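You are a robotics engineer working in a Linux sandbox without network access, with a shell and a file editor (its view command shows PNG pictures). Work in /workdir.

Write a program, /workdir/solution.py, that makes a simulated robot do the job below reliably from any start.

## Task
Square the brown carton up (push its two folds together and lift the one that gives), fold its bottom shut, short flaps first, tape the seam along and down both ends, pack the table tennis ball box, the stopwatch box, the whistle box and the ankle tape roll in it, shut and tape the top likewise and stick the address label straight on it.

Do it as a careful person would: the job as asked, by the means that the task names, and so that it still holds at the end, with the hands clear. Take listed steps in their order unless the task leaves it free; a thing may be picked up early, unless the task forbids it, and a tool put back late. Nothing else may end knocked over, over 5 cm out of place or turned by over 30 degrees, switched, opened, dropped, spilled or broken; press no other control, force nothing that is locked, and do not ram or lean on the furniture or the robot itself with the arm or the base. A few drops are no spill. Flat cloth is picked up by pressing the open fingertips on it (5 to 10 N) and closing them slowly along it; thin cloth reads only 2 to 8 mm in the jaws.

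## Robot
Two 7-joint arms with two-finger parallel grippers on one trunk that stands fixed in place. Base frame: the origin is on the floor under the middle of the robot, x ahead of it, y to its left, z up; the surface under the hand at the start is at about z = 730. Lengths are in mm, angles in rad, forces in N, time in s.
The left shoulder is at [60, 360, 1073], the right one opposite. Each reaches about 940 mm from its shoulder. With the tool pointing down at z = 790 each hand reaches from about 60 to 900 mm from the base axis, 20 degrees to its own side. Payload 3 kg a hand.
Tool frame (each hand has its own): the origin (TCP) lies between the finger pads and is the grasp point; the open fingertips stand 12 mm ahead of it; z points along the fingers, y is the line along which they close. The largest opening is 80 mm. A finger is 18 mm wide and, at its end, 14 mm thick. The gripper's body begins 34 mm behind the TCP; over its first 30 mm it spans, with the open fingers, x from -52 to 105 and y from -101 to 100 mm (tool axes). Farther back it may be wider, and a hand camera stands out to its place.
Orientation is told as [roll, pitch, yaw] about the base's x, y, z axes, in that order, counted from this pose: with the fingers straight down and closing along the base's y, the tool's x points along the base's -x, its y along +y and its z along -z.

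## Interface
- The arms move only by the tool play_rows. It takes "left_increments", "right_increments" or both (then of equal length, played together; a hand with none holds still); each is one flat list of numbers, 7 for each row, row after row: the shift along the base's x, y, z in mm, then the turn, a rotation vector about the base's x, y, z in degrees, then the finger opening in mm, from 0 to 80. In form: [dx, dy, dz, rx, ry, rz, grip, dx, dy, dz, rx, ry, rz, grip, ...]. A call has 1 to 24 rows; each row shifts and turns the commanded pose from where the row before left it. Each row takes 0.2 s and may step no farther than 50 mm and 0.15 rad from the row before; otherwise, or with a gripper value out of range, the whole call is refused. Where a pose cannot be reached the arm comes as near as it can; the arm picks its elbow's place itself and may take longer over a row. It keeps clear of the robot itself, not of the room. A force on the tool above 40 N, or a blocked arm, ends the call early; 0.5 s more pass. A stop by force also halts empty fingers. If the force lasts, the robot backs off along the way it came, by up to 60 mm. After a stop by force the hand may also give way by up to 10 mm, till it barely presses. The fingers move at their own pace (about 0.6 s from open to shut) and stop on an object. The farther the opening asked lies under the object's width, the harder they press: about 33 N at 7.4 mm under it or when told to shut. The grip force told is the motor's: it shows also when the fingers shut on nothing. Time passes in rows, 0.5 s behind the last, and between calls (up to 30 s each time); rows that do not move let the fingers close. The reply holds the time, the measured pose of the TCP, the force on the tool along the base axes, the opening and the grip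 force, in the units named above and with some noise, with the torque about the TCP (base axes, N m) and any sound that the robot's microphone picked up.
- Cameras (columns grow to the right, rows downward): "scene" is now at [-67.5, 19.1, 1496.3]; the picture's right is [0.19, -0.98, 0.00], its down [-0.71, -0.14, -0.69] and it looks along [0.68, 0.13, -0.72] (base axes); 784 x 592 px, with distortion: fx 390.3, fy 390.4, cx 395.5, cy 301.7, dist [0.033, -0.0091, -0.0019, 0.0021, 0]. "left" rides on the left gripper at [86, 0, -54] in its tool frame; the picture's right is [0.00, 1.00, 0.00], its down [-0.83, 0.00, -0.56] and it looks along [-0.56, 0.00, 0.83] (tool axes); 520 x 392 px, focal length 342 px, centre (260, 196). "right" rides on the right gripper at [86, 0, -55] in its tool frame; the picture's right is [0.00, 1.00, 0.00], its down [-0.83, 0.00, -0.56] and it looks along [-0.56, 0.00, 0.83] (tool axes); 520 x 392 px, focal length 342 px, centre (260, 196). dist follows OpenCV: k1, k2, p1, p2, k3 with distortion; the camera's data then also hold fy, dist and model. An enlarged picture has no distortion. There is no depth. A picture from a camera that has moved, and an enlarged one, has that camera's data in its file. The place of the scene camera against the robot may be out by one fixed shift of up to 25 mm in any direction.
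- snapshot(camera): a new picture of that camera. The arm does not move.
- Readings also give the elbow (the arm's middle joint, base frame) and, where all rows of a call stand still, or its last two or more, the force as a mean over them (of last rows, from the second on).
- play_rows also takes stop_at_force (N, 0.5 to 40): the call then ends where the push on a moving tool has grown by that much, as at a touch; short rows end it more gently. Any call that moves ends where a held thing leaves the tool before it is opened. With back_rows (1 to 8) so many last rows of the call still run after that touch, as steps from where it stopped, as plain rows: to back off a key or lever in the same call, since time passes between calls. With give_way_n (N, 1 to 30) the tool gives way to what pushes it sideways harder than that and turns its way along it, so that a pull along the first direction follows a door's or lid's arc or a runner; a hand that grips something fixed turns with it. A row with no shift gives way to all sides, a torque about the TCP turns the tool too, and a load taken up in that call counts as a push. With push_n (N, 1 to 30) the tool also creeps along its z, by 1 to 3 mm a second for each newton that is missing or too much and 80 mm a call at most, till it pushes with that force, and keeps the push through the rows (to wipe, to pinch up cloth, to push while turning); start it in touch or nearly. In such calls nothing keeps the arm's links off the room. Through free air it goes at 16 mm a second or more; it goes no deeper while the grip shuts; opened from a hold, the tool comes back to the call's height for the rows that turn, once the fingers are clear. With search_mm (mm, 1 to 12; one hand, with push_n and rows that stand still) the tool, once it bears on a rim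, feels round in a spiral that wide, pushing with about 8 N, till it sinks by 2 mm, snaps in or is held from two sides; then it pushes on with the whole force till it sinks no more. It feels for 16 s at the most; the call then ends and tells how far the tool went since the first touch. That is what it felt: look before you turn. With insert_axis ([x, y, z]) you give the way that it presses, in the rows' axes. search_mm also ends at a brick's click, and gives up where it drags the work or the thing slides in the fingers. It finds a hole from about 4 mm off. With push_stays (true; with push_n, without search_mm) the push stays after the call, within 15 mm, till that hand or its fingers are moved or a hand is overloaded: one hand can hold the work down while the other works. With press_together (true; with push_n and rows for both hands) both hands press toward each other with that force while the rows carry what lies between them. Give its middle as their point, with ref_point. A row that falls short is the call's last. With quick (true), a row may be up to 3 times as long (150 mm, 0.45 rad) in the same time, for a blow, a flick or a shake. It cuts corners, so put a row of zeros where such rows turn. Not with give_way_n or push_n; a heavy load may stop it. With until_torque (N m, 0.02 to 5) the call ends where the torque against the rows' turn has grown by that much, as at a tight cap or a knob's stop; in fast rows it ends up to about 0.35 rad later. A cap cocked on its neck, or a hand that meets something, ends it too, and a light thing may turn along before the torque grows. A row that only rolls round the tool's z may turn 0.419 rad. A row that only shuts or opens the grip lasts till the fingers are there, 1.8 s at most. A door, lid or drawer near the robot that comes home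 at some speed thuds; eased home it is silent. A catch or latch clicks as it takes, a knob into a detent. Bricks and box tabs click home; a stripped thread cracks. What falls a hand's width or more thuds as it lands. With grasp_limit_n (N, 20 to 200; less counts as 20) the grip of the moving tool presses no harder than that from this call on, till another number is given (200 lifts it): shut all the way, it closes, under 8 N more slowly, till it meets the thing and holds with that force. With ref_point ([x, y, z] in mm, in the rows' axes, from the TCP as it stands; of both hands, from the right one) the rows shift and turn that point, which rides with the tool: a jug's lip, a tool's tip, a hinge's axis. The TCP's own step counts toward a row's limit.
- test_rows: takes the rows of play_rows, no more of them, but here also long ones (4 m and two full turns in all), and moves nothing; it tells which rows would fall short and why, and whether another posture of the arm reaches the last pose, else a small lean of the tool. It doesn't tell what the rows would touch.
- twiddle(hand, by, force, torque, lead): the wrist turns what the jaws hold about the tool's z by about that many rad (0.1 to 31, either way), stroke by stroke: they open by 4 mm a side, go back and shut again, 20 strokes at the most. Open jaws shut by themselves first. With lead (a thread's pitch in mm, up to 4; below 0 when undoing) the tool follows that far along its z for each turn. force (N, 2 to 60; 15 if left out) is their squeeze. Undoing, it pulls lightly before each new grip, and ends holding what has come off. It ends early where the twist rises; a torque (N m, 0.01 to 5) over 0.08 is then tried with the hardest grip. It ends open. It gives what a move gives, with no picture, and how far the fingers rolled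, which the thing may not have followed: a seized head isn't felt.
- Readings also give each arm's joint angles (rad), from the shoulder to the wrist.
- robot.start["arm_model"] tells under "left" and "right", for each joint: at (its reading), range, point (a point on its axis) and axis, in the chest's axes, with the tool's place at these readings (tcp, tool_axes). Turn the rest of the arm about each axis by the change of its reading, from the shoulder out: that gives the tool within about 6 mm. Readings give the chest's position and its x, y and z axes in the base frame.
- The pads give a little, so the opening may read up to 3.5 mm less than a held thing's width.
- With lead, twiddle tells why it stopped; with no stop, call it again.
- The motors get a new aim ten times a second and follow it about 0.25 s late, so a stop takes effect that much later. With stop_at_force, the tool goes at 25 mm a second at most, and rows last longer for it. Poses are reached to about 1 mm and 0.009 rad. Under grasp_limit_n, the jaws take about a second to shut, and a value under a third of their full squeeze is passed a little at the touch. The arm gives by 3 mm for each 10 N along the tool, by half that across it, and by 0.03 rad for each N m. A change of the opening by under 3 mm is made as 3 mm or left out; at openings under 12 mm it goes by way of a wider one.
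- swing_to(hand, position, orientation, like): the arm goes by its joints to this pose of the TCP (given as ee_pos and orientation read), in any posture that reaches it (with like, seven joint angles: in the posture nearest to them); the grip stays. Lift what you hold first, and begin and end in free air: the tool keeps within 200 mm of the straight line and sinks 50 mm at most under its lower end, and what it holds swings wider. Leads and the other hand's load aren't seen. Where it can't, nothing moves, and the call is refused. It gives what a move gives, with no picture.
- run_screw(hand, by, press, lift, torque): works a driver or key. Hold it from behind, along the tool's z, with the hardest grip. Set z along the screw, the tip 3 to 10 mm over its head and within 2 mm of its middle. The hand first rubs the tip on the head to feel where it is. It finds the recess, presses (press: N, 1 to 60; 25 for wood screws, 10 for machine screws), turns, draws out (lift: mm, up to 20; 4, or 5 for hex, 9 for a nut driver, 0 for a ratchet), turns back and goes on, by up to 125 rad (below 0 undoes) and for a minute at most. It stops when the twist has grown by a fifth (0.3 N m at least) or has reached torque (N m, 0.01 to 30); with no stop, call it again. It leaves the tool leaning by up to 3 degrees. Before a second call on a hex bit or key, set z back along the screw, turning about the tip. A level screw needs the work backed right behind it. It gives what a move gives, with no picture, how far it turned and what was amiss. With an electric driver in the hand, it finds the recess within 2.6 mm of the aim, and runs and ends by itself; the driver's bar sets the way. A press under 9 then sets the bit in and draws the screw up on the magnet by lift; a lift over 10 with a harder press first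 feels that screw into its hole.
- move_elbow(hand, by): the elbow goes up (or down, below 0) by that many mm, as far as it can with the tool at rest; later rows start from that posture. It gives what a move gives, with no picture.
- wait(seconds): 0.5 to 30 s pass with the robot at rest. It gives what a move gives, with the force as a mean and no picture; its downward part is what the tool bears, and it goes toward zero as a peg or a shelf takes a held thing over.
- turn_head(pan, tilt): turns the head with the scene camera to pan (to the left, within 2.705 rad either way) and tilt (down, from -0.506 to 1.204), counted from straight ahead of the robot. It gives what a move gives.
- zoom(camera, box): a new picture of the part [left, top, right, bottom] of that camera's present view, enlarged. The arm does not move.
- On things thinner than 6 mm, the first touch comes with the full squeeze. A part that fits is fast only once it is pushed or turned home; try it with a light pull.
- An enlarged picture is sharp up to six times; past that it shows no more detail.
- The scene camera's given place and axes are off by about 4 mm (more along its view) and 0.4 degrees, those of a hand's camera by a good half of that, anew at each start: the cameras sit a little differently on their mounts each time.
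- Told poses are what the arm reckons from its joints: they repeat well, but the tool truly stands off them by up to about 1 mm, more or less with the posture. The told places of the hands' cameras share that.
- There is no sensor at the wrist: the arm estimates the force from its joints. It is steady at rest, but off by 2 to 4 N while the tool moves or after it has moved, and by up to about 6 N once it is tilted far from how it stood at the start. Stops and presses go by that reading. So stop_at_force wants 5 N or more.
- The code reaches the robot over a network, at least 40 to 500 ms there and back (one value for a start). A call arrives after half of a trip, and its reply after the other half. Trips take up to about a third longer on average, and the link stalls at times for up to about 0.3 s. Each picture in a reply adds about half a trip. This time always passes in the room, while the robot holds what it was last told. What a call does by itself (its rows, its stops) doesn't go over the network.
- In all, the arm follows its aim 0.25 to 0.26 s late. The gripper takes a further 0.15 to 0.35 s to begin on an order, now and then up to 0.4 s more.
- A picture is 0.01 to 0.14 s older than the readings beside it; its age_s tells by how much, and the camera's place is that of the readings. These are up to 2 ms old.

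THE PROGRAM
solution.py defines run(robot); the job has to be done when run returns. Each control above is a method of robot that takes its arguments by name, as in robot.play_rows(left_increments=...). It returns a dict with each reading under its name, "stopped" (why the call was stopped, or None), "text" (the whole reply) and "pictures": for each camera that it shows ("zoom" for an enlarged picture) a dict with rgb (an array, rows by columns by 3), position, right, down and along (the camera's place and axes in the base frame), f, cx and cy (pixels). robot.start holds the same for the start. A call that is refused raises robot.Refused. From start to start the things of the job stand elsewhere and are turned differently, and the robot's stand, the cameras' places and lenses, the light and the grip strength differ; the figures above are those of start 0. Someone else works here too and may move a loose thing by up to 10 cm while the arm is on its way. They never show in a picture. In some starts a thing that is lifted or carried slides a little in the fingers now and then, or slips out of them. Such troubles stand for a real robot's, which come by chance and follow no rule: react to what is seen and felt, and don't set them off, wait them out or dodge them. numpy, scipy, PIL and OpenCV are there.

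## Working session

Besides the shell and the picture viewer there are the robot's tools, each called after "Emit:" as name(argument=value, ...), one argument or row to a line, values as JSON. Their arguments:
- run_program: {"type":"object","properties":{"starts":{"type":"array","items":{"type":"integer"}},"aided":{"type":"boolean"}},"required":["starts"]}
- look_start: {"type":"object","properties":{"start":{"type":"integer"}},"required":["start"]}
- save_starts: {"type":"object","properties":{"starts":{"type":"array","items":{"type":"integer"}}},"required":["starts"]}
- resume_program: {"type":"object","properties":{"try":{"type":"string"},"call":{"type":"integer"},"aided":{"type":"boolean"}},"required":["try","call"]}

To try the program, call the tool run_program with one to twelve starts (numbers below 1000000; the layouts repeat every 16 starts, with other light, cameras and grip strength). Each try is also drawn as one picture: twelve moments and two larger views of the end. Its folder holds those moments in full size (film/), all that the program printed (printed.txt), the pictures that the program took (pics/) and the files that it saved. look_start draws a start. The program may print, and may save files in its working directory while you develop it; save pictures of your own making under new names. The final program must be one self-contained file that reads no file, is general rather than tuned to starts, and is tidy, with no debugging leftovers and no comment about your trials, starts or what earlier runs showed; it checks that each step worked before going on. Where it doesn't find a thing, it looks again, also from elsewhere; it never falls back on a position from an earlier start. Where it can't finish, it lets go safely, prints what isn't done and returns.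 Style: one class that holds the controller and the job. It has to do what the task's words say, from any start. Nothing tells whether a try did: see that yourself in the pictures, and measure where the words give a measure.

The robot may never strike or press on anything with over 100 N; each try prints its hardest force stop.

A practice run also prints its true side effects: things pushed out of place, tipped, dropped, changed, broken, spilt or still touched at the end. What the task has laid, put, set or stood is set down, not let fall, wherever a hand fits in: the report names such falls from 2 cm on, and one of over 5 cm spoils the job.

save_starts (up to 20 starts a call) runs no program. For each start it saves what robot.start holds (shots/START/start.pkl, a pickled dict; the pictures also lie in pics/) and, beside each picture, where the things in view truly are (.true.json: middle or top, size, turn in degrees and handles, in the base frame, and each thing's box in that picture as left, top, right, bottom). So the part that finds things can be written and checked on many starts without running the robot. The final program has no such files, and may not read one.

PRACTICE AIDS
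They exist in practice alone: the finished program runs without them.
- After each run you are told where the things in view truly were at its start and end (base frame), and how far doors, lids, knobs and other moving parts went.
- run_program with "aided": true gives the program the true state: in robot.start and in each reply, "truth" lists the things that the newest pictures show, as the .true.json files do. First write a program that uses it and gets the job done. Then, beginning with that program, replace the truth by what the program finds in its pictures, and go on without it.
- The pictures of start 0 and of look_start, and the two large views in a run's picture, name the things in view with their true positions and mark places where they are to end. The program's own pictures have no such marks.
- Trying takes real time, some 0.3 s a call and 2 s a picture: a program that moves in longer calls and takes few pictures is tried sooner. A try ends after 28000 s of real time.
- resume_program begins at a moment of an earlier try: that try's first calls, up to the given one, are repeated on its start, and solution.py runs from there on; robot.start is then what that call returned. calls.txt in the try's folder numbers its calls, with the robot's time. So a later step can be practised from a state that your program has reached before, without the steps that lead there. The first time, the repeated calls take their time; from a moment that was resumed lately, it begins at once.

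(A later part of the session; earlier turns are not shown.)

```bash
cd /workdir && sed -n 1,480p job.py
```

```text
"""Set up a flat carton, tape its bottom, pack it, tape its top and label it.

Poses are 4 x 4 matrices in the base frame; lengths are in mm and angles in degrees. The frame of the
standing carton lies midway between the creases of its upper short flaps, with x along the seam, away
from the robot. All things are found in the scene camera's pictures by fitting their edges.
"""
import itertools
from collections import namedtuple
from functools import partial

import cv2
import numpy as np
from scipy.ndimage import map_coordinates
from scipy.optimize import least_squares
from scipy.spatial.transform import Rotation

View = namedtuple("View", "rgb origin axes focal centre")
Fit = namedtuple("Fit", "score pose shear")
Good = namedtuple("Good", "name colour size lean height shove")

TABLE = 730.0
BOARD = 740.0
GUN_HEIGHT = 769.0
LABEL_HEIGHT = 805.0
LABEL_SIZE = (114, 76, 0.3)
FLAT_SIZE = (384, 264, 40)
CREASE_UPTURNED = 908.0
CREASE_UPRIGHT = 829.0
SAFE_HEIGHT = 1050.0
LEFT_SHOULDER = (60, 360)
WRIST_RADIUS = 335.0  # Nearer to the shoulder than this, the wrist has the elbow folded almost to its stop.
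ELBOW_LIMIT = 365.0  # Farther out, the left elbow is raised to keep it off the wall.

# The hand only fits into the middle of the carton, so it leans to set a good down off the middle, with
# the TCP at the given height, and shoves it on with the back of a finger (first lean, last lean, height).
GOODS = (Good("table tennis ball box", "blue", (125, 42, 42), 20, 779, (-8, 0, 778)),
         Good("stopwatch box", "green", (85, 52, 30), -9, 778, (24, 6, 772)),
         Good("whistle box", "yellow", (60, 40, 28), 4, 773, None),
         Good("ankle tape roll", "white", (54, 54, 38), 0, 798, None))

HANDS = ("left", "right")
SIDES = (1, -1)
DOWN = np.diag([-1.0, 1.0, -1.0, 1.0])
HOME = {hand: np.array([[-1, 0, 0, 450], [0, 1, 0, 330 * side], [0, 0, -1, 1080], [0, 0, 0, 1.0]])
        for hand, side in zip(HANDS, SIDES)}
HOME_JOINTS = [-0.1, -0.45, 0.15, 2.5, 0.05, 1.1, 0.0]
BLACK_BOX = ((-41, 0, -64), (22, 32, 36))
HAND_PARTS = (BLACK_BOX, ((0, 0, -72), (44, 204, 76)), ((65, 0, -69), (92, 32, 32)), ((0, 0, -190), (90, 90, 160)))
CORNERS = np.array(list(itertools.product((-0.5, 0.5), repeat=3)))


class Trouble(Exception):
    """A step did not go as it should."""


class Unseen(Trouble):
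    """A thing is not in the pictures."""


# Geometry

def sin(degrees):
    return np.sin(np.radians(degrees))


def cos(degrees):
    return np.cos(np.radians(degrees))


def shift(x=0.0, y=0.0, z=0.0):
    pose = np.eye(4)
    pose[:3, 3] = x, y, z
    return pose


def turn(axis, degrees):
    pose = np.eye(4)
    i, j = {"x": (1, 2), "y": (2, 0), "z": (0, 1)}[axis]
    pose[i, i] = pose[j, j] = cos(degrees)
    pose[j, i], pose[i, j] = sin(degrees), -sin(degrees)
    return pose


def placed(x, y, z, yaw):
    return shift(x, y, z) @ turn("z", yaw)


def upright(azimuth):
    """Tool orientation with the fingers down and the camera toward the azimuth."""
    return turn("z", azimuth - 180) @ DOWN


def yaw_of(pose):
    return np.degrees(np.arctan2(pose[1, 0], pose[0, 0]))


def between(first, last, part):
    """The level pose that lies this part of the way from first to last."""
    swing = yaw_of(np.linalg.inv(first) @ last)
    return placed(*(first + (last - first) * part)[:3, 3], yaw_of(first) + swing * part)


def apart(first, second):
    return np.linalg.norm((first - second)[:3, 3])


def apply(pose, points):
    return np.asarray(points, float) @ pose[:3, :3].T + pose[:3, 3]


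def local(pose, points):
    return (np.asarray(points, float) - pose[:3, 3]) @ pose[:3, :3]


def grid(*axes):
    return np.stack(np.meshgrid(*axes, indexing="ij"), -1).reshape(-1, len(axes))


def block_points(pose, size):
    return apply(pose, grid(*[np.linspace(-side / 2, side / 2, int(side / 14) + 2) for side in size]))


def block_clearance(points, pose, size):
    """Distance from a block to the nearest of the points; below 0 if one lies inside."""
    beyond = np.abs(local(pose, points)) - np.divide(size, 2)
    return (np.linalg.norm(np.maximum(beyond, 0), axis=1) + np.minimum(beyond.max(1), 0)).min(initial=100)


def hand_clearance(points, pose, grip):
    points = points[np.linalg.norm(points - apply(pose, (0, 0, -100)), axis=1) < 200]
    fingers = [((0, side * (grip + thick) / 2, z), (19, thick, 12))
               for side in SIDES for thick, z in ((15, 6), (19, -6), (23, -18), (26, -30))]
    return min(block_clearance(points, pose @ shift(*middle), size) for middle, size in (*HAND_PARTS, *fingers))


# Shapes of the things, as blocks (pose, size) and as short lines along their edges

def side_blocks(pose, long, upper=0, lower=0):
    """One wall with its lower and upper flap; x runs along the wall, y into the carton and z up."""
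    length, half = (220, 51) if long else (160, 47)
    return [(pose, (length, 3.5, 2 * half))] + [
        (pose @ shift(z=end * half) @ turn("x", -end * angle) @ shift(z=end * 40.75), (length - 5, 3.5, 81.5))
        for end, angle in ((-1, lower), (1, upper))]


def flat_blocks():
    """The flat carton on the table, with x from the fold of the upper short wall to the other fold."""
    layer = (side_blocks(shift(-190, 0, -1) @ turn("y", -2) @ shift(80) @ turn("x", 90), False)
             + side_blocks(shift(80, 0, 4.5) @ turn("x", 90), True))
    return [(shift(z=6.3) @ turn("y", half) @ pose, size) for half in (0, 180) for pose, size in layer]


def carton_blocks(flaps, lower):
    """The standing carton, with its near, far, left and right upper flaps folded in by these angles."""
    blocks = []
    for yaw, long, angle in zip((-90, 90, 180, 0), (False, False, True, True), flaps):
        blocks += side_blocks(turn("z", yaw) @ shift(0, -81.75 if long else -111.75, -47), long, angle, lower)
    return blocks


def gun_blocks(pose):
    """Handle, roll and roller of the tape gun; x runs from the middle of the handle toward the roller."""
    return [(pose @ shift(5), (128, 22, 28)), (pose @ shift(215, -25, 0), (70, 50, 56))] + [
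        (pose @ shift(131, 25) @ turn("z", yaw), (106, 44, 54)) for yaw in (0, 45, 90, 135)]


def gun_grasp(pose):
    """The hand on the tape gun, leaning back so far that the handle's end bears on it and the gun cannot droop."""
    return pose @ shift(55) @ turn("y", -17) @ DOWN


def hidden(points, blocks, eye):
    result = np.zeros(len(points), bool)
    for pose, size in blocks:
        start = local(pose, points)
        way = local(pose, eye) - start + 1e-9
        half = np.divide(size, 2) - 0.1
        limits = np.array([(-half - start) / way, (half - start) / way])
        result |= np.maximum(limits.min(0).max(1), 0) < limits.max(0).min(1)
    return result


def block_lines(blocks, eye, spacing=6.0, others=()):
    """Short pieces of those edges of the blocks that neither they nor the others hide from the eye."""
    lines = []
    for pose, size in blocks:
        for first, last in itertools.combinations(CORNERS * size, 2):
            length = np.linalg.norm(last - first)
            if np.count_nonzero(last - first) == 1 and length > spacing:
                along = (last - first) / length
                points = first + np.outer(np.arange(spacing / 2, length, spacing), along)
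                lines.append(apply(pose, np.stack([points, points + along], 1)))
    lines = np.concatenate(lines)
    return lines[~hidden(lines[:, 0], [*blocks, *others], eye)]


def circle_lines(x, y, z, radius):
    angles = np.arange(0, 360, 240 / radius)[:, None] + (0, 1)
    return np.stack([x + radius * cos(angles), y + radius * sin(angles), np.full_like(angles, z)], -1)


def gun_lines(eye):
    return np.concatenate([circle_lines(131, 25.3, 25.7, 54), circle_lines(131, 25.3, 25.7, 36.6),
                           circle_lines(237, -36, 27, 12), block_lines([(shift(5), (126, 19, 27))], eye)])


def box_lines(size, eye):
    return block_lines([(np.eye(4), size)], eye, 4)


def roll_lines(eye):
    foot = circle_lines(0, 0, -19, 27)
    return np.concatenate([circle_lines(0, 0, 19, 27), circle_lines(0, 0, 19, 14.5),
                           foot[foot[:, 0, :2] @ eye[:2] > 27 ** 2]])


# Pictures

def make_view(picture, fix=(0, 0, 0, 0, 0, 0)):
    """A picture with its camera, moved by the shift and the rotation vector in fix."""
    axes = Rotation.from_rotvec(fix[3:], degrees=True).apply([picture[key] for key in ("right", "down", "along")])
    return View(np.ascontiguousarray(picture["rgb"]), np.add(picture["position"], fix[:3]), axes, picture["f"],
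                np.array([picture["cx"], picture["cy"]]) - 0.5)


def project(view, points):
    seen = (points - view.origin) @ view.axes.T
    return seen[..., :2] / np.maximum(seen[..., 2:], 5) * view.focal + view.centre


def unproject(view, pixels, height):
    rays = (pixels - view.centre) / view.focal @ view.axes[:2] + view.axes[2]
    return view.origin + rays * (height - view.origin[2]) / rays[..., 2:]


def top_view(view, image, pose, xs, ys):
    """The image resampled on the xy plane of the pose, with rows along xs and columns along ys."""
    pixels = project(view, apply(pose, grid(xs, ys, [0]))).reshape(len(xs), len(ys), 2)
    return cv2.remap(image, pixels.astype(np.float32), None, cv2.INTER_LINEAR)


def colour_mask(view, colour):
    red, green, blue = np.moveaxis(cv2.GaussianBlur(view.rgb.astype(np.float32), (0, 0), 1.0), 2, 0) + 6
    return {"blue": (red < 0.6 * blue) & (green < 0.8 * blue),
            "green": (red < 0.68 * green) & (blue < 0.82 * green),
            "yellow": (green - blue > 0.47 * red) & (green < 1.05 * red) & (green > 0.68 * red),
            "white": (np.minimum(red, blue) > 0.8 * np.maximum(red, green)) & (red > 80),
            "red": (green < 0.45 * red) & (green - blue < 0.14 * red),
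            "brown": (blue < 0.72 * red) & (green > 0.55 * red) & (green < 0.95 * red)}[colour].astype(np.uint8)


def without_glare(view):
    return view._replace(rgb=view.rgb - (np.maximum(view.rgb.min(2, keepdims=True), 30) - 30))


def blobs(mask, smallest):
    """Outlines of the patches that are at least so many pixels wide, largest first."""
    outlines = cv2.findContours(mask, cv2.RETR_EXTERNAL, cv2.CHAIN_APPROX_NONE)[0]
    disc = cv2.getStructuringElement(cv2.MORPH_ELLIPSE, (int(smallest) | 1,) * 2)
    solid = cv2.morphologyEx(cv2.drawContours(mask.copy(), outlines, -1, 1, -1), cv2.MORPH_OPEN, disc)
    outlines = cv2.findContours(solid, cv2.RETR_EXTERNAL, cv2.CHAIN_APPROX_NONE)[0]
    return [outline[:, 0] for outline in sorted(outlines, key=cv2.contourArea, reverse=True)]


def edge_maps(view):
    """For each of three blurs, the strength (0 to 1) of the picture's edges in eight directions."""
    image = cv2.GaussianBlur(view.rgb.astype(np.float32), (0, 0), 0.9)
    across, down = cv2.Sobel(image, -1, 1, 0) / 8, cv2.Sobel(image, -1, 0, 1) / 8
    slopes = np.array([np.linalg.norm(across * float(sin(angle)) - down * float(cos(angle)), axis=2)
                       for angle in np.arange(0, 180, 22.5)]) / (cv2.blur(image.mean(2), (41, 41)) + 25)
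    slopes = np.maximum(slopes - np.roll(slopes, 4, 0), 0)
    slopes /= slopes + 0.04
    return {blur: np.array([cv2.GaussianBlur(layer, (0, 0), blur) for layer in slopes]) for blur in (4, 2, 0.7)}


def support(view, layers, lines, points):
    """Mean strength, at the points, of edges that run like the lines."""
    along = project(view, lines[:, 1]) - project(view, lines[:, 0])
    layer = np.round(np.arctan2(along[:, 1], along[:, 0]) * 8 / np.pi) % 8
    columns, rows = np.moveaxis(project(view, points), -1, 0)
    return map_coordinates(layers, np.broadcast_arrays(layer, rows, columns), order=1).mean(-1)


def fit_lines(view, maps, lines, place, guess, steps, reach):
    """Score and parameters, within reach of the guess, at which place(parameters, points) puts the lines on edges."""
    best = np.array(guess, float)
    counts = np.ceil(np.divide(reach, steps))
    for blur, scale in ((4, 1), (2, 0.5), (0.7, 0.25), (0.7, 0.1), (0.7, 0.04)):
        now = np.stack([place(best[None], lines[:, end])[0] for end in (0, 1)], 1)
        trials = best + grid(*[np.arange(-count, count + 1) for count in counts]) * steps * scale
        scores = np.concatenate([support(view, maps[blur], now, place(part, lines[:, 0]))
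                                 for part in np.array_split(trials, len(trials) // 300 + 1)])
        best, counts = trials[scores.argmax()], 2 * (counts > 0)
    return scores.max(), best


def fit_pose(view, maps, shape, pose, reach, swing, shear=0):
    """Slide, turn and shear a thing on its level, from the pose on; shape(eye) gives its lines."""
    def place(trials, points):
        dx, dy, yaw, skew = trials.T[..., None]
        x, y = points[:, 0] + points[:, 1] * sin(skew), points[:, 1] * cos(skew)
        return np.stack(np.broadcast_arrays(dx + x * cos(yaw) - y * sin(yaw), dy + x * sin(yaw) + y * cos(yaw),
                                            points[:, 2] + pose[2, 3]), -1)

    lines = shape(local(pose, view.origin))
    step = 7 * np.linalg.norm(pose[:3, 3] - view.origin) / view.focal
    angle = np.degrees(step / np.linalg.norm(lines[:, 0, :2], axis=1).mean())
    score, (x, y, yaw, skew) = fit_lines(view, maps, lines, place, (*pose[:2, 3], yaw_of(pose), 0),
                                         (step, step, angle, 2 * angle), (reach, reach, swing, shear))
    return Fit(score, placed(x, y, pose[2, 3], yaw), skew)


def best_fit(fits):
    return max(fits, key=lambda fit: fit.score, default=Fit(0, None, 0))


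def fit_black_box(view, tool):
    """Score, true place and pixel of the black box on a hand."""
    pose = tool @ shift(*BLACK_BOX[0])
    lines = block_lines([(pose, BLACK_BOX[1])], view.origin, 2)
    score, offset = fit_lines(view, edge_maps(view), lines,
                              lambda trials, points: points + (trials @ view.axes[:2])[:, None],
                              (0, 0), (1.5, 1.5), (48, 48))
    return score, pose[:3, 3], project(view, pose[:3, 3] + offset @ view.axes[:2])


def flap_angle(view, maps, carton, flaps, lower, index):
    """The angle by which one upper flap is seen to be folded in; of two that look alike, the one expected."""
    def score(angle):
        blocks = [(carton @ pose, size)
                  for pose, size in carton_blocks([*flaps[:index], angle, *flaps[index + 1:]], lower)]
        lines = block_lines([blocks[3 * index + 2]], view.origin, others=blocks)
        weight = np.sqrt(len(lines)) * (1.4 if abs(angle - flaps[index]) < 7 else 1)
        return (support(view, maps[2], lines, lines[:, 0]) - 0.12) * weight if len(lines) else 0

    return max(range(-8, 92, 2), key=score)


def guess_flat(view):
    """Poses at which the flat carton may lie, told by the two dark slots between its flaps."""
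    grey = view.rgb.mean(2).astype(np.float32)
    dark = np.minimum(1 - grey / (cv2.morphologyEx(grey, cv2.MORPH_CLOSE, np.ones((9, 9))) + 1), 0.4)
    layers = np.dstack([dark, colour_mask(view, "brown")])
    span = np.arange(-440, 441, 2.5)
    guesses = []
    for yaw in np.arange(-135, 45, 1.5):
        pose = placed(570, -20, TABLE + 10, yaw)
        dark, brown = cv2.split(top_view(view, layers, pose, span, span))
        line = cv2.blur(dark, (13, 2))
        slots = np.min([np.roll(line, offset, 1) for offset in (-43, -29, 29, 43)], 0)
        score = (slots - cv2.blur(dark, (33, 3))) * (cv2.blur(brown, (95, 120)) > 0.85)
        row, column = np.unravel_index(score.argmax(), score.shape)
        guesses.append((score[row, column], pose @ shift(span[row] - 1, span[column], -10)))
    guesses.sort(key=lambda guess: -guess[0])
    return [slot @ turn("z", way) @ shift(30) for _, slot in guesses[:10] for way in (0, 180)]


def guess_gun(view):
    """Poses at which the tape gun may lie, told by its red hub and its red handle."""
    outlines = [unproject(view, outline, GUN_HEIGHT + 20)[:, :2].astype(np.float32)
                for outline in blobs(colour_mask(view, "red"), view.focal / 90)[:5]]
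    parts = [(np.array(middle), max(size)) for middle, size, _ in map(cv2.minAreaRect, outlines)]
    return [placed(*hub, GUN_HEIGHT, np.degrees(np.arctan2(*(hub - handle)[::-1])) - 6.5) @ shift(-135, -23)
            for (hub, width), (handle, length) in itertools.permutations(parts, 2)
            if 55 < width < 100 < length < 200 and 100 < np.linalg.norm(hub - handle) < 170]


def guess_label(view):
    """Pose at which the label may lie: a white patch with the dark feeder showing below it."""
    xs, ys = np.arange(380, 1000, 4.0), np.arange(-460, 461, 4.0)
    picture = top_view(view, view.rgb, shift(z=LABEL_HEIGHT), xs, ys).astype(np.float32)
    contrast = cv2.blur(picture[..., 2], (17, 27))[20:] - 1.5 * cv2.blur(picture[..., 0], (15, 7))[:-20]
    row, column = np.unravel_index(contrast.argmax(), contrast.shape)
    return [placed(xs[row + 20], ys[column], LABEL_HEIGHT, yaw) for yaw in (-30, 0, 30)]


def guess_box(view, colour, height):
    """Poses at which a box of this colour may stand, with its middle at the height."""
    mask = cv2.morphologyEx(colour_mask(view, colour), cv2.MORPH_CLOSE, np.ones((5, 5)))
    return [placed(*unproject(view, outline.mean(0), height), yaw)
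            for outline in blobs(mask, view.focal / 80)[:3] for yaw in range(0, 180, 30)]


def guess_roll(view, height, xs, ys):
    """Pose at which the roll may stand, with its middle at the height: a white ring round a dark core."""
    white = np.log(top_view(view, view.rgb.min(2), shift(z=height + 19), xs, ys) + np.float32(20))
    ring = np.min([np.roll(white, (round(10 * cos(angle)), round(10 * sin(angle))), (0, 1))
                   for angle in range(0, 360, 30)], 0)
    contrast = 1.5 * ring - cv2.dilate(white, np.ones((7, 7)))
    row, column = np.unravel_index(contrast.argmax(), contrast.shape)
    return [shift(xs[row], ys[column], height)]


def table_front(view):
    """The x of the table's near edge, where the bright wood begins."""
    xs = np.arange(100, 700, 2.0)
    wood = top_view(view, view.rgb[..., 0] * colour_mask(view, "brown"), shift(z=TABLE), xs, np.arange(-450, 451, 4.0))
    light = np.percentile(wood, 80, axis=1)
    return xs[np.argmax(light > 0.77 * np.percentile(light, 92))]


def table_clutter(view, front):
    """Points on the outlines of all that lies on the table and is not brown."""
    xs, ys = np.arange(front + 10, 1100, 3.0), np.arange(-560, 600, 3.0)
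    covered = top_view(view, 1 - colour_mask(view, "brown"), shift(z=BOARD), xs, ys)
    covered = cv2.dilate(cv2.morphologyEx(covered, cv2.MORPH_OPEN, np.ones((7, 5))), np.ones((2, 2)))
    rows, columns = np.nonzero(covered - cv2.erode(covered, np.ones((3, 3))))
    return np.column_stack([xs[rows], ys[columns], np.full(len(rows), BOARD)])[::2]


def taped_part(view, pose, xs):
    """How much of the x axis of the pose is covered by tape, which is brighter or more orange than the card."""
    picture = np.log(cv2.blur(top_view(view, view.rgb, pose, xs, np.arange(-60, 61, 2.0)) + np.float32(5), (3, 3)))
    left, middle, right = (np.median(picture[:, start:start + 13], 1) for start in (0, 24, 48))
    red, _, blue = (middle - (left + right) / 2).T
    return np.mean(np.maximum(red, red - blue) > 0.12)


class Packer:
    """The controller of the two arms and the job that they do."""

    def __init__(self, robot):
        self.robot = robot
        self.state = robot.start
        self.aim = {hand: self.tool(hand) for hand in HANDS}
        self.grip = dict.fromkeys(HANDS, 80.0)
        self.taken_from = {}
        self.lifted = set()
        self.gun_place = None
        self.fix = np.zeros(6)
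        self.scene = None
        self.front = None
        self.clutter = None
        self.obstacles = {}
        self.site = None
        self.room_made = False
        self.carton = None
        self.shear = 0.0
        self.flaps = [0, 0, 0, 0]

    # Moving

    def tool(self, hand):
        pose = shift(*self.state[hand + "_ee_pos"])
        pose[:3, :3] = Rotation.from_euler("xyz", self.state[hand + "_orientation"]).as_matrix()
        return pose @ DOWN

    def width(self, hand):
        return self.state[hand + "_gripper_width"]

    def heard(self, sound):
        return any(line.startswith("heard") and sound in line for line in self.state["text"].splitlines())

    def move(self, left=None, right=None, speed=40, hold=0, **options):
        """Lead the hands through waypoints, each a pose or (pose, opening), by at most `speed` mm a row.

        Returns whether stop_at_force ended the move; any other stop is trouble.
        """
        paths = {hand: path if isinstance(path, list) else [path]
                 for hand, path in zip(HANDS, (left, right)) if path is not None}
        rows = {hand: [] for hand in paths}
        for waypoints in zip(*paths.values()):
            steps = []
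            for hand, waypoint in zip(paths, waypoints):
                pose, self.grip[hand] = waypoint if isinstance(waypoint, tuple) else (waypoint, self.grip[hand])
                spin = Rotation.from_matrix(pose[:3, :3] @ self.aim[hand][:3, :3].T).as_rotvec(degrees=True)
                steps.append(np.r_[(pose - self.aim[hand])[:3, 3], spin])
                self.aim[hand] = pose
            count = int(max(max(np.linalg.norm(step[:3]) / speed, np.linalg.norm(step[3:]) / 8) for step in steps)) + 1
            for hand, step in zip(paths, steps):
                rows[hand] += [[*step / count, self.grip[hand]]] * count
        for hand in rows:
            rows[hand] += [[0] * 6 + [self.grip[hand]]] * hold
        while any(rows.values()):
            count = self.rows_at_once(rows)
            if self.play({hand: rows[hand][:count] for hand in rows}, options):
                return True
            rows = {hand: rows[hand][count:] for hand in rows}
        return False
```

```bash
cd /workdir && sed -n 480,880p job.py
```

```text
    def rows_at_once(self, rows):
        """Few where the left hand turns, since its elbow then swings out, fastest with the wrist straight."""
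        if "left" not in rows:
            return 24
        turned = np.linalg.norm(np.array(rows["left"])[:24, 3:6], axis=1).cumsum()
        most = 9 if abs(self.state["left_joint angles"][5]) < 0.3 else 200 if "right" in rows else 45
        return max(np.count_nonzero(turned < most), 2)

    def play(self, rows, options):
        if "left" in rows and self.state["left_elbow"][1] > max(ELBOW_LIMIT, self.state["left_ee_pos"][1]):
            self.robot.move_elbow(hand="left", by=100)
        self.state = self.robot.play_rows(
            **{hand + "_increments": np.ravel(rows[hand]).astype(float).tolist() for hand in rows}, **options)
        if self.state["stopped"] or "out of reach" in self.state["text"]:
            self.aim.update({hand: self.tool(hand) for hand in rows})
        return self.check_stop()

    def check_stop(self):
        """Whether the last call ended at a touch that was asked for; any other early end is trouble."""
        stop, text = self.state["stopped"], self.state["text"]
        if "left the tool" in text:
            self.taken_from.clear()
        if "out of reach" in text or stop and "as much as was asked" not in text:
            raise Trouble(stop or "a pose is out of reach")
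        return bool(stop)

    def move_both(self, pairs, **options):
        return self.move(*map(list, zip(*pairs)), **options)

    def carry(self, stages):
        """Move both hands through stages of (pairs, speed); go on after one stop, and back out after a second."""
        way = []
        for pairs, speed in stages:
            for last_try in (False, True):
                try:
                    self.move_both(pairs, speed=speed)
                    way += pairs
                    break
                except Trouble:
                    reached = np.argmin([sum(apart(pose, self.aim[hand]) for (pose, _), hand in zip(pair, HANDS))
                                         for pair in pairs])
                    way, pairs, speed = way + pairs[:reached], pairs[reached:], speed / 2
                    if last_try:
                        for pair in way[::-1]:
                            self.move_both([pair], speed=15)
                        raise

    def set_grip(self, hand, opening, **options):
        self.move(**{hand: (self.aim[hand], opening)}, hold=2, **options)

    def home(self, *hands):
        """Lift the hands straight up and swing them aside, into a posture with the elbows well placed."""
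        for hand in hands or HANDS:
            rise = SAFE_HEIGHT - self.aim[hand][2, 3]
            if rise > 5:
                self.move(**{hand: shift(z=rise) @ self.aim[hand]})
        for hand in hands or HANDS:
            if not np.allclose(HOME[hand], self.aim[hand]):
                self.swing(hand, HOME[hand])

    def swing(self, hand, pose):
        """Take the hand to the pose by its joints, which also passes cleanly through a straight wrist."""
        orientation = Rotation.from_matrix((pose @ DOWN)[:3, :3]).as_euler("xyz").tolist()
        order = partial(self.robot.swing_to, hand=hand, position=pose[:3, 3].tolist(), orientation=orientation,
                        like=HOME_JOINTS)
        try:
            self.state = order()
        except self.robot.Refused:
            self.move(**{hand: pose})
            self.robot.move_elbow(hand=hand, by=200)
            self.state = order()
        self.aim[hand] = self.tool(hand) if self.state["stopped"] else pose
        self.check_stop()

    def lay_down(self, hand):
        """Lower what the hand holds onto the place that it was taken from, let go of it and rise."""
        pose = self.taken_from[hand]
        self.move(**{hand: shift(z=30) @ pose}, speed=20)
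        self.move(**{hand: pose}, speed=5, stop_at_force=9)
        self.set_grip(hand, min(self.width(hand) + 24, 80))
        del self.taken_from[hand]
        self.move(**{hand: shift(z=70) @ pose})

    def put_good_back(self):
        rise = max(1000 - self.aim["left"][2, 3], 0)
        self.move(left=[shift(z=rise) @ self.aim["left"], shift(z=220) @ self.taken_from["left"]])
        self.lay_down("left")

    def put_gun_back(self):
        """Take the gun, which may hang from the hand, over the carton and aside before laying it down."""
        pose = shift(z=1140 - self.aim["right"][2, 3]) @ self.aim["right"]
        self.move(right=[pose, shift(*(560, -250) - pose[:2, 3]) @ pose, HOME["right"]])
        self.swing("right", shift(z=70) @ self.taken_from["right"])
        self.lay_down("right")
        self.swing("right", HOME["right"])

    def let_go(self):
        """Free both hands of whatever they touch or hold and take them out of the way."""
        for hand, put_back in (("right", self.put_gun_back), ("left", self.put_good_back)):
            if hand in self.taken_from and self.width(hand) > 10:
                put_back()
            else:
                self.taken_from.pop(hand, None)
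                self.set_grip(hand, max(self.grip[hand], 20))
            self.home(hand)

    # Looking

    def zoom(self, point, half_width):
        """An enlarged picture from the scene camera of the surroundings of a point."""
        view = make_view(self.scene, self.fix)
        size = np.array(view.rgb.shape[1::-1])
        half = size * min(half_width * view.focal / np.linalg.norm(point - view.origin) / size[0], 0.5)
        middle = np.clip(project(view, np.array(point, float)), half, size - half)
        box = np.r_[middle - half, middle + half].astype(int).tolist()
        return self.robot.zoom(camera="scene", box=box)["pictures"]["zoom"]

    def look(self, point=(560, 40, TABLE), half_width=640):
        return make_view(self.zoom(point, half_width), self.fix)

    def wrist_view(self, hand):
        return make_view(self.robot.snapshot(camera=hand)["pictures"][hand])

    def calibrate(self):
        """Find where the scene camera truly is by showing it the black box on each hand."""
        sights = []
        for x, y, z, tilt, azimuth in ((470, 170, 1000, 45, 90), (min(self.front + 330, 640), 110, 890, 55, 60)):
            self.move_both([[shift(x, side * y, z) @ turn("x", -side * tilt) @ upright(side * azimuth)
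                             for side in SIDES]])
            for hand in HANDS:
                picture = self.zoom(apply(self.tool(hand), BLACK_BOX[0]), 125)
                score, place, pixel = fit_black_box(make_view(picture), self.tool(hand))
                if score > 0.3:
                    sights.append((picture, place, pixel))
        self.home()

        def misses(fix):
            return np.concatenate([project(make_view(picture, fix), place) - pixel for picture, place, pixel in sights])

        if len(sights) < 3:
            raise Trouble("the scene camera does not see the hands")
        fix = least_squares(lambda fix: np.r_[misses(fix) / 1.4, fix[:3] / 12, fix[3:] / 0.3], np.zeros(6)).x
        if np.abs(misses(fix)).max() > 8:
            raise Trouble("the scene camera's pictures do not fit the hands")
        self.fix = fix

    def find(self, name, guess, shape, least, half_width, reach=15, swing=15):
        """Pose of a thing: spotted in a wide picture, measured in a close one."""
        for wide in (640, 820):
            view = self.look(half_width=wide)
            maps = edge_maps(view)
            fit = best_fit(fit_pose(view, maps, shape, pose, reach, swing) for pose in guess(view))
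            if fit.score > 0:
                view = self.look(fit.pose[:3, 3], half_width)
                fit = fit_pose(view, edge_maps(view), shape, fit.pose, 8, min(swing, 4))
            if fit.score > least:
                return fit.pose
        raise Unseen(f"the {name} is not to be seen")

    def find_flat(self):
        return self.find("flat carton", guess_flat, partial(block_lines, flat_blocks()), 0.3, 300, 5, 2)

    def find_gun(self):
        pose = self.find("tape gun", guess_gun, gun_lines, 0.45, 300, 15, 6)
        self.obstacles["gun"] = gun_blocks(pose)
        return pose

    def find_label(self):
        pose = self.find("address label", guess_label, partial(box_lines, LABEL_SIZE), 0.55, 150)
        self.obstacles["feeder"] = [(pose @ shift(12), (140, 76, 1)), (pose @ shift(25, 0, -52), (118, 120, 48))]
        return pose

    def find_good(self, good):
        """Pose of a good on its board, and the shape to look for."""
        height = BOARD + good.size[2] / 2
        if good.colour == "white":
            area = np.arange(self.front - 30, self.front + 480, 2.0), np.arange(-500, 660, 2.0)
            guess, shape, swing = lambda view: guess_roll(view, height, *area), roll_lines, 0
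        else:
            guess, shape, swing = lambda view: guess_box(view, good.colour, height), partial(box_lines, good.size), 15
        pose = self.find(good.name, guess, shape, 0.42, 200, 24, swing)
        self.obstacles[good] = [(pose, good.size)]
        return pose, shape

    def still_there(self, hand, shape, pose):
        """Whether the hand's camera sees a thing at the pose rather than beside it."""
        view = self.wrist_view(hand)
        maps = edge_maps(view)
        fit = best_fit(fit_pose(view, maps, shape, pose, reach, 0) for reach in (6, 45))
        return fit.score > 0.3 and apart(fit.pose, pose) < 9

    def find_carton(self, folded=(), shear=0):
        """Measure the standing carton, and the angles of the flaps with these numbers, starting from its last pose."""
        lower = 0 if self.carton[2, 3] > CREASE_UPRIGHT + 1 else 90

        def shape(eye):
            return block_lines(carton_blocks(self.flaps, lower), eye, 9)

        for half_width, reach, swing in ((270, 16, 6 + shear / 2), (520, 120, 45)):
            view = self.look(apply(self.carton, (0, 0, -25)), half_width)
            maps = edge_maps(view)
            fit = fit_pose(view, maps, shape, self.carton, reach, swing, shear * (reach < 100))
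            if reach > 100:
                view = self.look(apply(fit.pose, (0, 0, -25)), 270)
                maps = edge_maps(view)
            for index in folded:
                self.flaps[index] = flap_angle(view, maps, fit.pose, self.flaps, lower, index)
            fit = fit_pose(view, maps, shape, fit.pose, 4, 2 + shear / 4, shear)
            if fit.score > 0.34:
                self.carton, self.shear = fit.pose, fit.shear
                return view
        raise Unseen("the carton is not to be seen standing as it should")

    def obstacle_points(self, without=None):
        return np.concatenate([self.clutter] + [block_points(*block) for name, blocks in self.obstacles.items()
                                                if name != without for block in blocks])

    def roomiest(self, places, pairs_at, wish, enough=15):
        """The place, near the wish, at which the hands keep clearest of all that stands about."""
        points = self.obstacle_points()

        def worth(place):
            room = min(hand_clearance(points, *waypoint) for pair in pairs_at(place) for waypoint in pair)
            return min(room, enough) - 0.02 * np.linalg.norm(place[:2, 3] - wish)

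        return max(places, key=worth)

    # Setting the carton up

    def survey(self):
        self.robot.turn_head(pan=0.0, tilt=0.85)
        self.home()
        self.scene = self.robot.snapshot(camera="scene")["pictures"]["scene"]
        self.front = table_front(self.look())
        self.calibrate()
        self.take_stock()

    def take_stock(self):
        """Note what stands where and choose the site at which the carton is worked on."""
        view = self.look()
        self.front = table_front(view)
        self.clutter = table_clutter(view, self.front)
        self.find_gun()
        self.find_label()
        for good in GOODS:
            self.find_good(good)
        x = np.clip(585, self.front + 104, self.front + 300)
        sites = [placed(x, y, CREASE_UPTURNED, np.interp(x, (555, 612), (27, 15))) for y in range(-100, 61, 8)]
        self.site = self.roomiest(sites, lambda site: [self.wall_hold(site, part / 6, 0) for part in range(7)], (x, -20))

    def line_up(self):
        """Slide the flat carton to where there is room for a hand at each fold; returns its pose."""
        places = [placed(self.front + x, y, TABLE, -90) for x in range(140, 201, 12) for y in range(-150, 111, 4)]
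        places = [place for place in places if block_clearance(self.clutter, place, FLAT_SIZE) > 0] or places
        goal = self.roomiest(places, lambda flat: [self.fold_hold(flat, 0, 2, -6, 6, 6),
                                                   self.fold_hold(flat, 0, 30, 7, 6, 20)],
                             (560, self.site[1, 3]), 12)
        points = self.obstacle_points()

        def room(flat):
            return min(hand_clearance(points, *waypoint) for waypoint in self.fold_hold(flat, 0, 2, -6, 6, 6))

        for _ in range(6):
            flat = self.find_flat()
            swing = yaw_of(np.linalg.inv(flat) @ goal)
            if apart(flat, goal) < 15 and abs(swing) < 3 and room(flat) > min(room(goal) - 2.5, 3):
                return flat
            self.drag(self.drag_path(flat, goal, min(1, 56 / max(abs(swing), 1))))
        raise Trouble("the flat carton does not slide into place")

    def make_room(self, flat):
        """Ease the boards a little apart with the flat carton if they leave no room for a finger at each fold."""
        beside = self.clutter[abs(self.clutter[:, 0] - flat[0, 3] + 20) < 30, 1] - flat[1, 3]
        gaps = [(side * beside)[side * beside > 0].min(initial=400) - 190 for side in SIDES]
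        if sum(gaps) > 50 or self.room_made:
            return False
        self.room_made = True
        push = min(34 - sum(gaps) / 2, 26)
        self.drag([flat, *(shift(y=side * (gap + push)) @ flat for side, gap in zip(SIDES, gaps)), flat])
        return True

    def drag_path(self, flat, goal, part):
        """Poses that take the flat carton this part of the way to the goal, round the clutter."""
        swing = yaw_of(np.linalg.inv(flat) @ goal) * part
        offsets = grid(range(-72, 73, 6), range(-48, 49, 6))
        path = [flat]
        for done in np.linspace(0, part, int(abs(swing) / 7) + 3)[1:]:
            wish = between(flat, goal, done)
            places = [shift(*offset) @ wish for offset in offsets if wish[0, 3] + offset[0] > self.front + 90]
            path.append(goal if done == 1 else max(places, key=lambda place: (
                min(block_clearance(self.clutter, place, FLAT_SIZE), 8) - 0.03 * apart(place, wish)
                - 0.02 * apart(place, path[-1]))))
        return path

    def drag(self, path):
        """Press on the flat carton with both hands and slide it along the path."""
        across = turn("z", -yaw_of(between(path[0], path[-1], 0.5)))

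        def press(place, height):
            return [(place @ across @ shift(0, side * 108, height) @ upright(side * 90), 0) for side in SIDES]

        self.move_both([press(path[0], 170), press(path[0], 35)])
        self.move_both([press(path[0], 18)], speed=2)
        self.move_both([press(place, 18) for place in path[1:]], speed=10)
        self.move_both([press(path[-1], 170)])
        self.home()

    @staticmethod
    def fold_pair(pose, reach, squeeze, left_tilt, right_tilt):
        """The hands with their fingertips in two opposite folds, which lie at +reach and -reach from the pose."""
        reach = np.multiply(reach, 1 - squeeze / np.linalg.norm(reach))
        return [(pose @ shift(*side * reach) @ turn("x", -side * tilt) @ upright(side * 90) @ shift(9, 0, -11), 26)
                for side, tilt in zip(SIDES, (left_tilt, right_tilt))]

    def fold_hold(self, flat, long_angle, short_angle, squeeze, left_tilt, right_tilt, rise=0):
        """The hands on the folds of the lying carton, its two lower walls raised by these angles."""
        left = 220 * np.array([0, cos(long_angle), sin(long_angle)])
        right = 160 * np.array([0, -cos(short_angle), sin(short_angle)])
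        middle = flat @ turn("z", 90) @ shift(-20, 0, 3.7 + rise + (left + right)[2] / 2)
        return self.fold_pair(middle, (left - right) / 2, squeeze, left_tilt, right_tilt)

    def diamond_hold(self, flat, stand, roll, lift=12, slack=0):
        """The hands on the folds of the opened carton, rolled by this angle on its way to the stand.

        As they give it slack to spring open, they tip up over the things beside it.
        """
        height = lift + 163.5 * cos(roll) + 151 * sin(roll)
        middle = between(flat @ turn("z", 90) @ shift(-20), stand, roll / 90) @ shift(z=height) @ turn("y", roll)
        pair = self.fold_pair(middle, (0, 77.8, -2.2), 4 - slack, 64 + roll / 6, 88)
        return [(pose @ shift(0, -side * 25, 12) @ turn("x", -side * min(slack, 25)) @ shift(0, side * 25, -12), grip)
                for side, (pose, grip) in zip(SIDES, pair)]

    def square_up(self):
        """Push the folds together, lift the one that gives, bend the corners past square and stand the tube up."""
        flat = self.line_up()
        if self.make_room(flat):
            self.take_stock()
            flat = self.line_up()
        lying = partial(self.fold_hold, flat)
        stands = [shift(self.site[0, 3] + x, y, TABLE) for x in (-15, 0, 15) for y in range(-100, 81, 6)]
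        stand = self.roomiest(stands, lambda place: [self.diamond_hold(flat, place, *hold) for hold in (
            (60, 12, 0), (90, 0, 0), (90, 0, 15), (90, 0, 60))], self.site[:2, 3])
        rolled = partial(self.diamond_hold, flat, stand)
        self.carry([
            ([lying(0, 2, -6, 6, 6, 150), lying(0, 2, -6, 6, 6, 15)], 40),
            ([lying(0, angle, squeeze, 6, 6) for angle, squeeze in ((2, -6), (2, 8), (5, 10), (10, 11))], 5),
            ([lying(0, 20, 9, 6, 12), lying(0, 30, 7, 6, 20), lying(0, 40, 6, 6, 25), lying(3, 48, 5, 10, 30)], 10),
            *(([lying(*hold)], 10) for hold in ((8, 56, 4, 20, 35), (14, 64, 4, 32, 42), (19, 71, 3, 42, 42))),
            ([lying(24, 76, 3, 50, 50), lying(30, 81, 3, 56, 56)], 12),
            ([lying(38, 85, 3, 60, 60), lying(46.6, 88.4, 3, 64, 64), lying(46.6, 88.4, 4, 64, 88)], 12),
            ([rolled(roll) for roll in range(0, 91, 9)] + [rolled(90, lift=0)], 17)])
        self.move_both([rolled(90, 0, 12), rolled(90, 0, 25), rolled(90, 0, 60), rolled(90, 20, 80)], speed=8)
        self.move_both([rolled(90, 170, 95)])
        self.home()
        self.carton = placed(*stand[:2, 3], CREASE_UPTURNED, 51)
        self.find_carton(shear=16)

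    def bring_to_site(self):
        """Carry the open carton by its two long flaps to the site, with the seam pointing away from the robot."""
        upturned = self.carton[2, 3] > CREASE_UPRIGHT + 1
        for _ in range(3):
            self.find_carton(shear=16 * upturned)
            start, skew = self.carton, self.shear
            goal = placed(*self.site[:2, 3], start[2, 3], yaw_of(self.site))
            if apart(start, goal) < 12 and abs(yaw_of(start) - yaw_of(goal)) < 3 + abs(skew) / 2:
                return

            def pinch(part, rise, opening):
                lean = skew * (1 - part / 2)
                return [(between(start, goal, part) @ shift(side * (70 + 81.8 * sin(lean)), side * 81.8 * cos(lean), 72 + rise)
                         @ upright(90 - 90 * side), opening) for side in SIDES]

            self.move_both([pinch(0, 80, 36), pinch(0, 30, 36)])
            self.move_both([pinch(0, 0, 36)], speed=15)
            self.move_both([pinch(0, 0, 0)], hold=3, grasp_limit_n=20)
            if min(map(self.width, HANDS)) < 1:
                raise Trouble("the fingers missed a long flap")
            self.move_both([pinch(part, 5, 0) for part in np.linspace(0, 1, 12)] + [pinch(1, 0, 0)], speed=21)
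            self.carton = goal
            self.move_both([pinch(1, 0, 24)], hold=2)
            self.move_both([pinch(1, 70, 24)])
            self.home()
        raise Trouble("the carton does not stay where it is put")

    # Folding

    def fold_short_flaps(self):
        """Stroke each short flap in by its edge, well past level, since it springs back by half."""
        def edge(end, angle, radius=80, press=0.0, beyond=0):
            spot = shift(end * (110 - radius * sin(angle) - beyond), -12, radius * cos(angle) - press)
            return self.carton @ spot @ turn("x", 15) @ upright(90) @ shift(9, 0, -12), 0

        self.find_carton((0, 1), 12 * (self.flaps[0] == 0))
        for index, end in enumerate((-1, 1)):
            if self.flaps[index] > 52:
                continue
            first = max(int(self.flaps[index]), 0)
            self.move(right=[edge(end, 0, 150), edge(end, first, 90)])
            self.move(right=[edge(end, angle, 80, 3 - angle / 20) for angle in range(first, 91, 5)]
                      + [edge(end, angle, 67, -1.5, 13) for angle in range(95, 126, 5)], speed=10)
```

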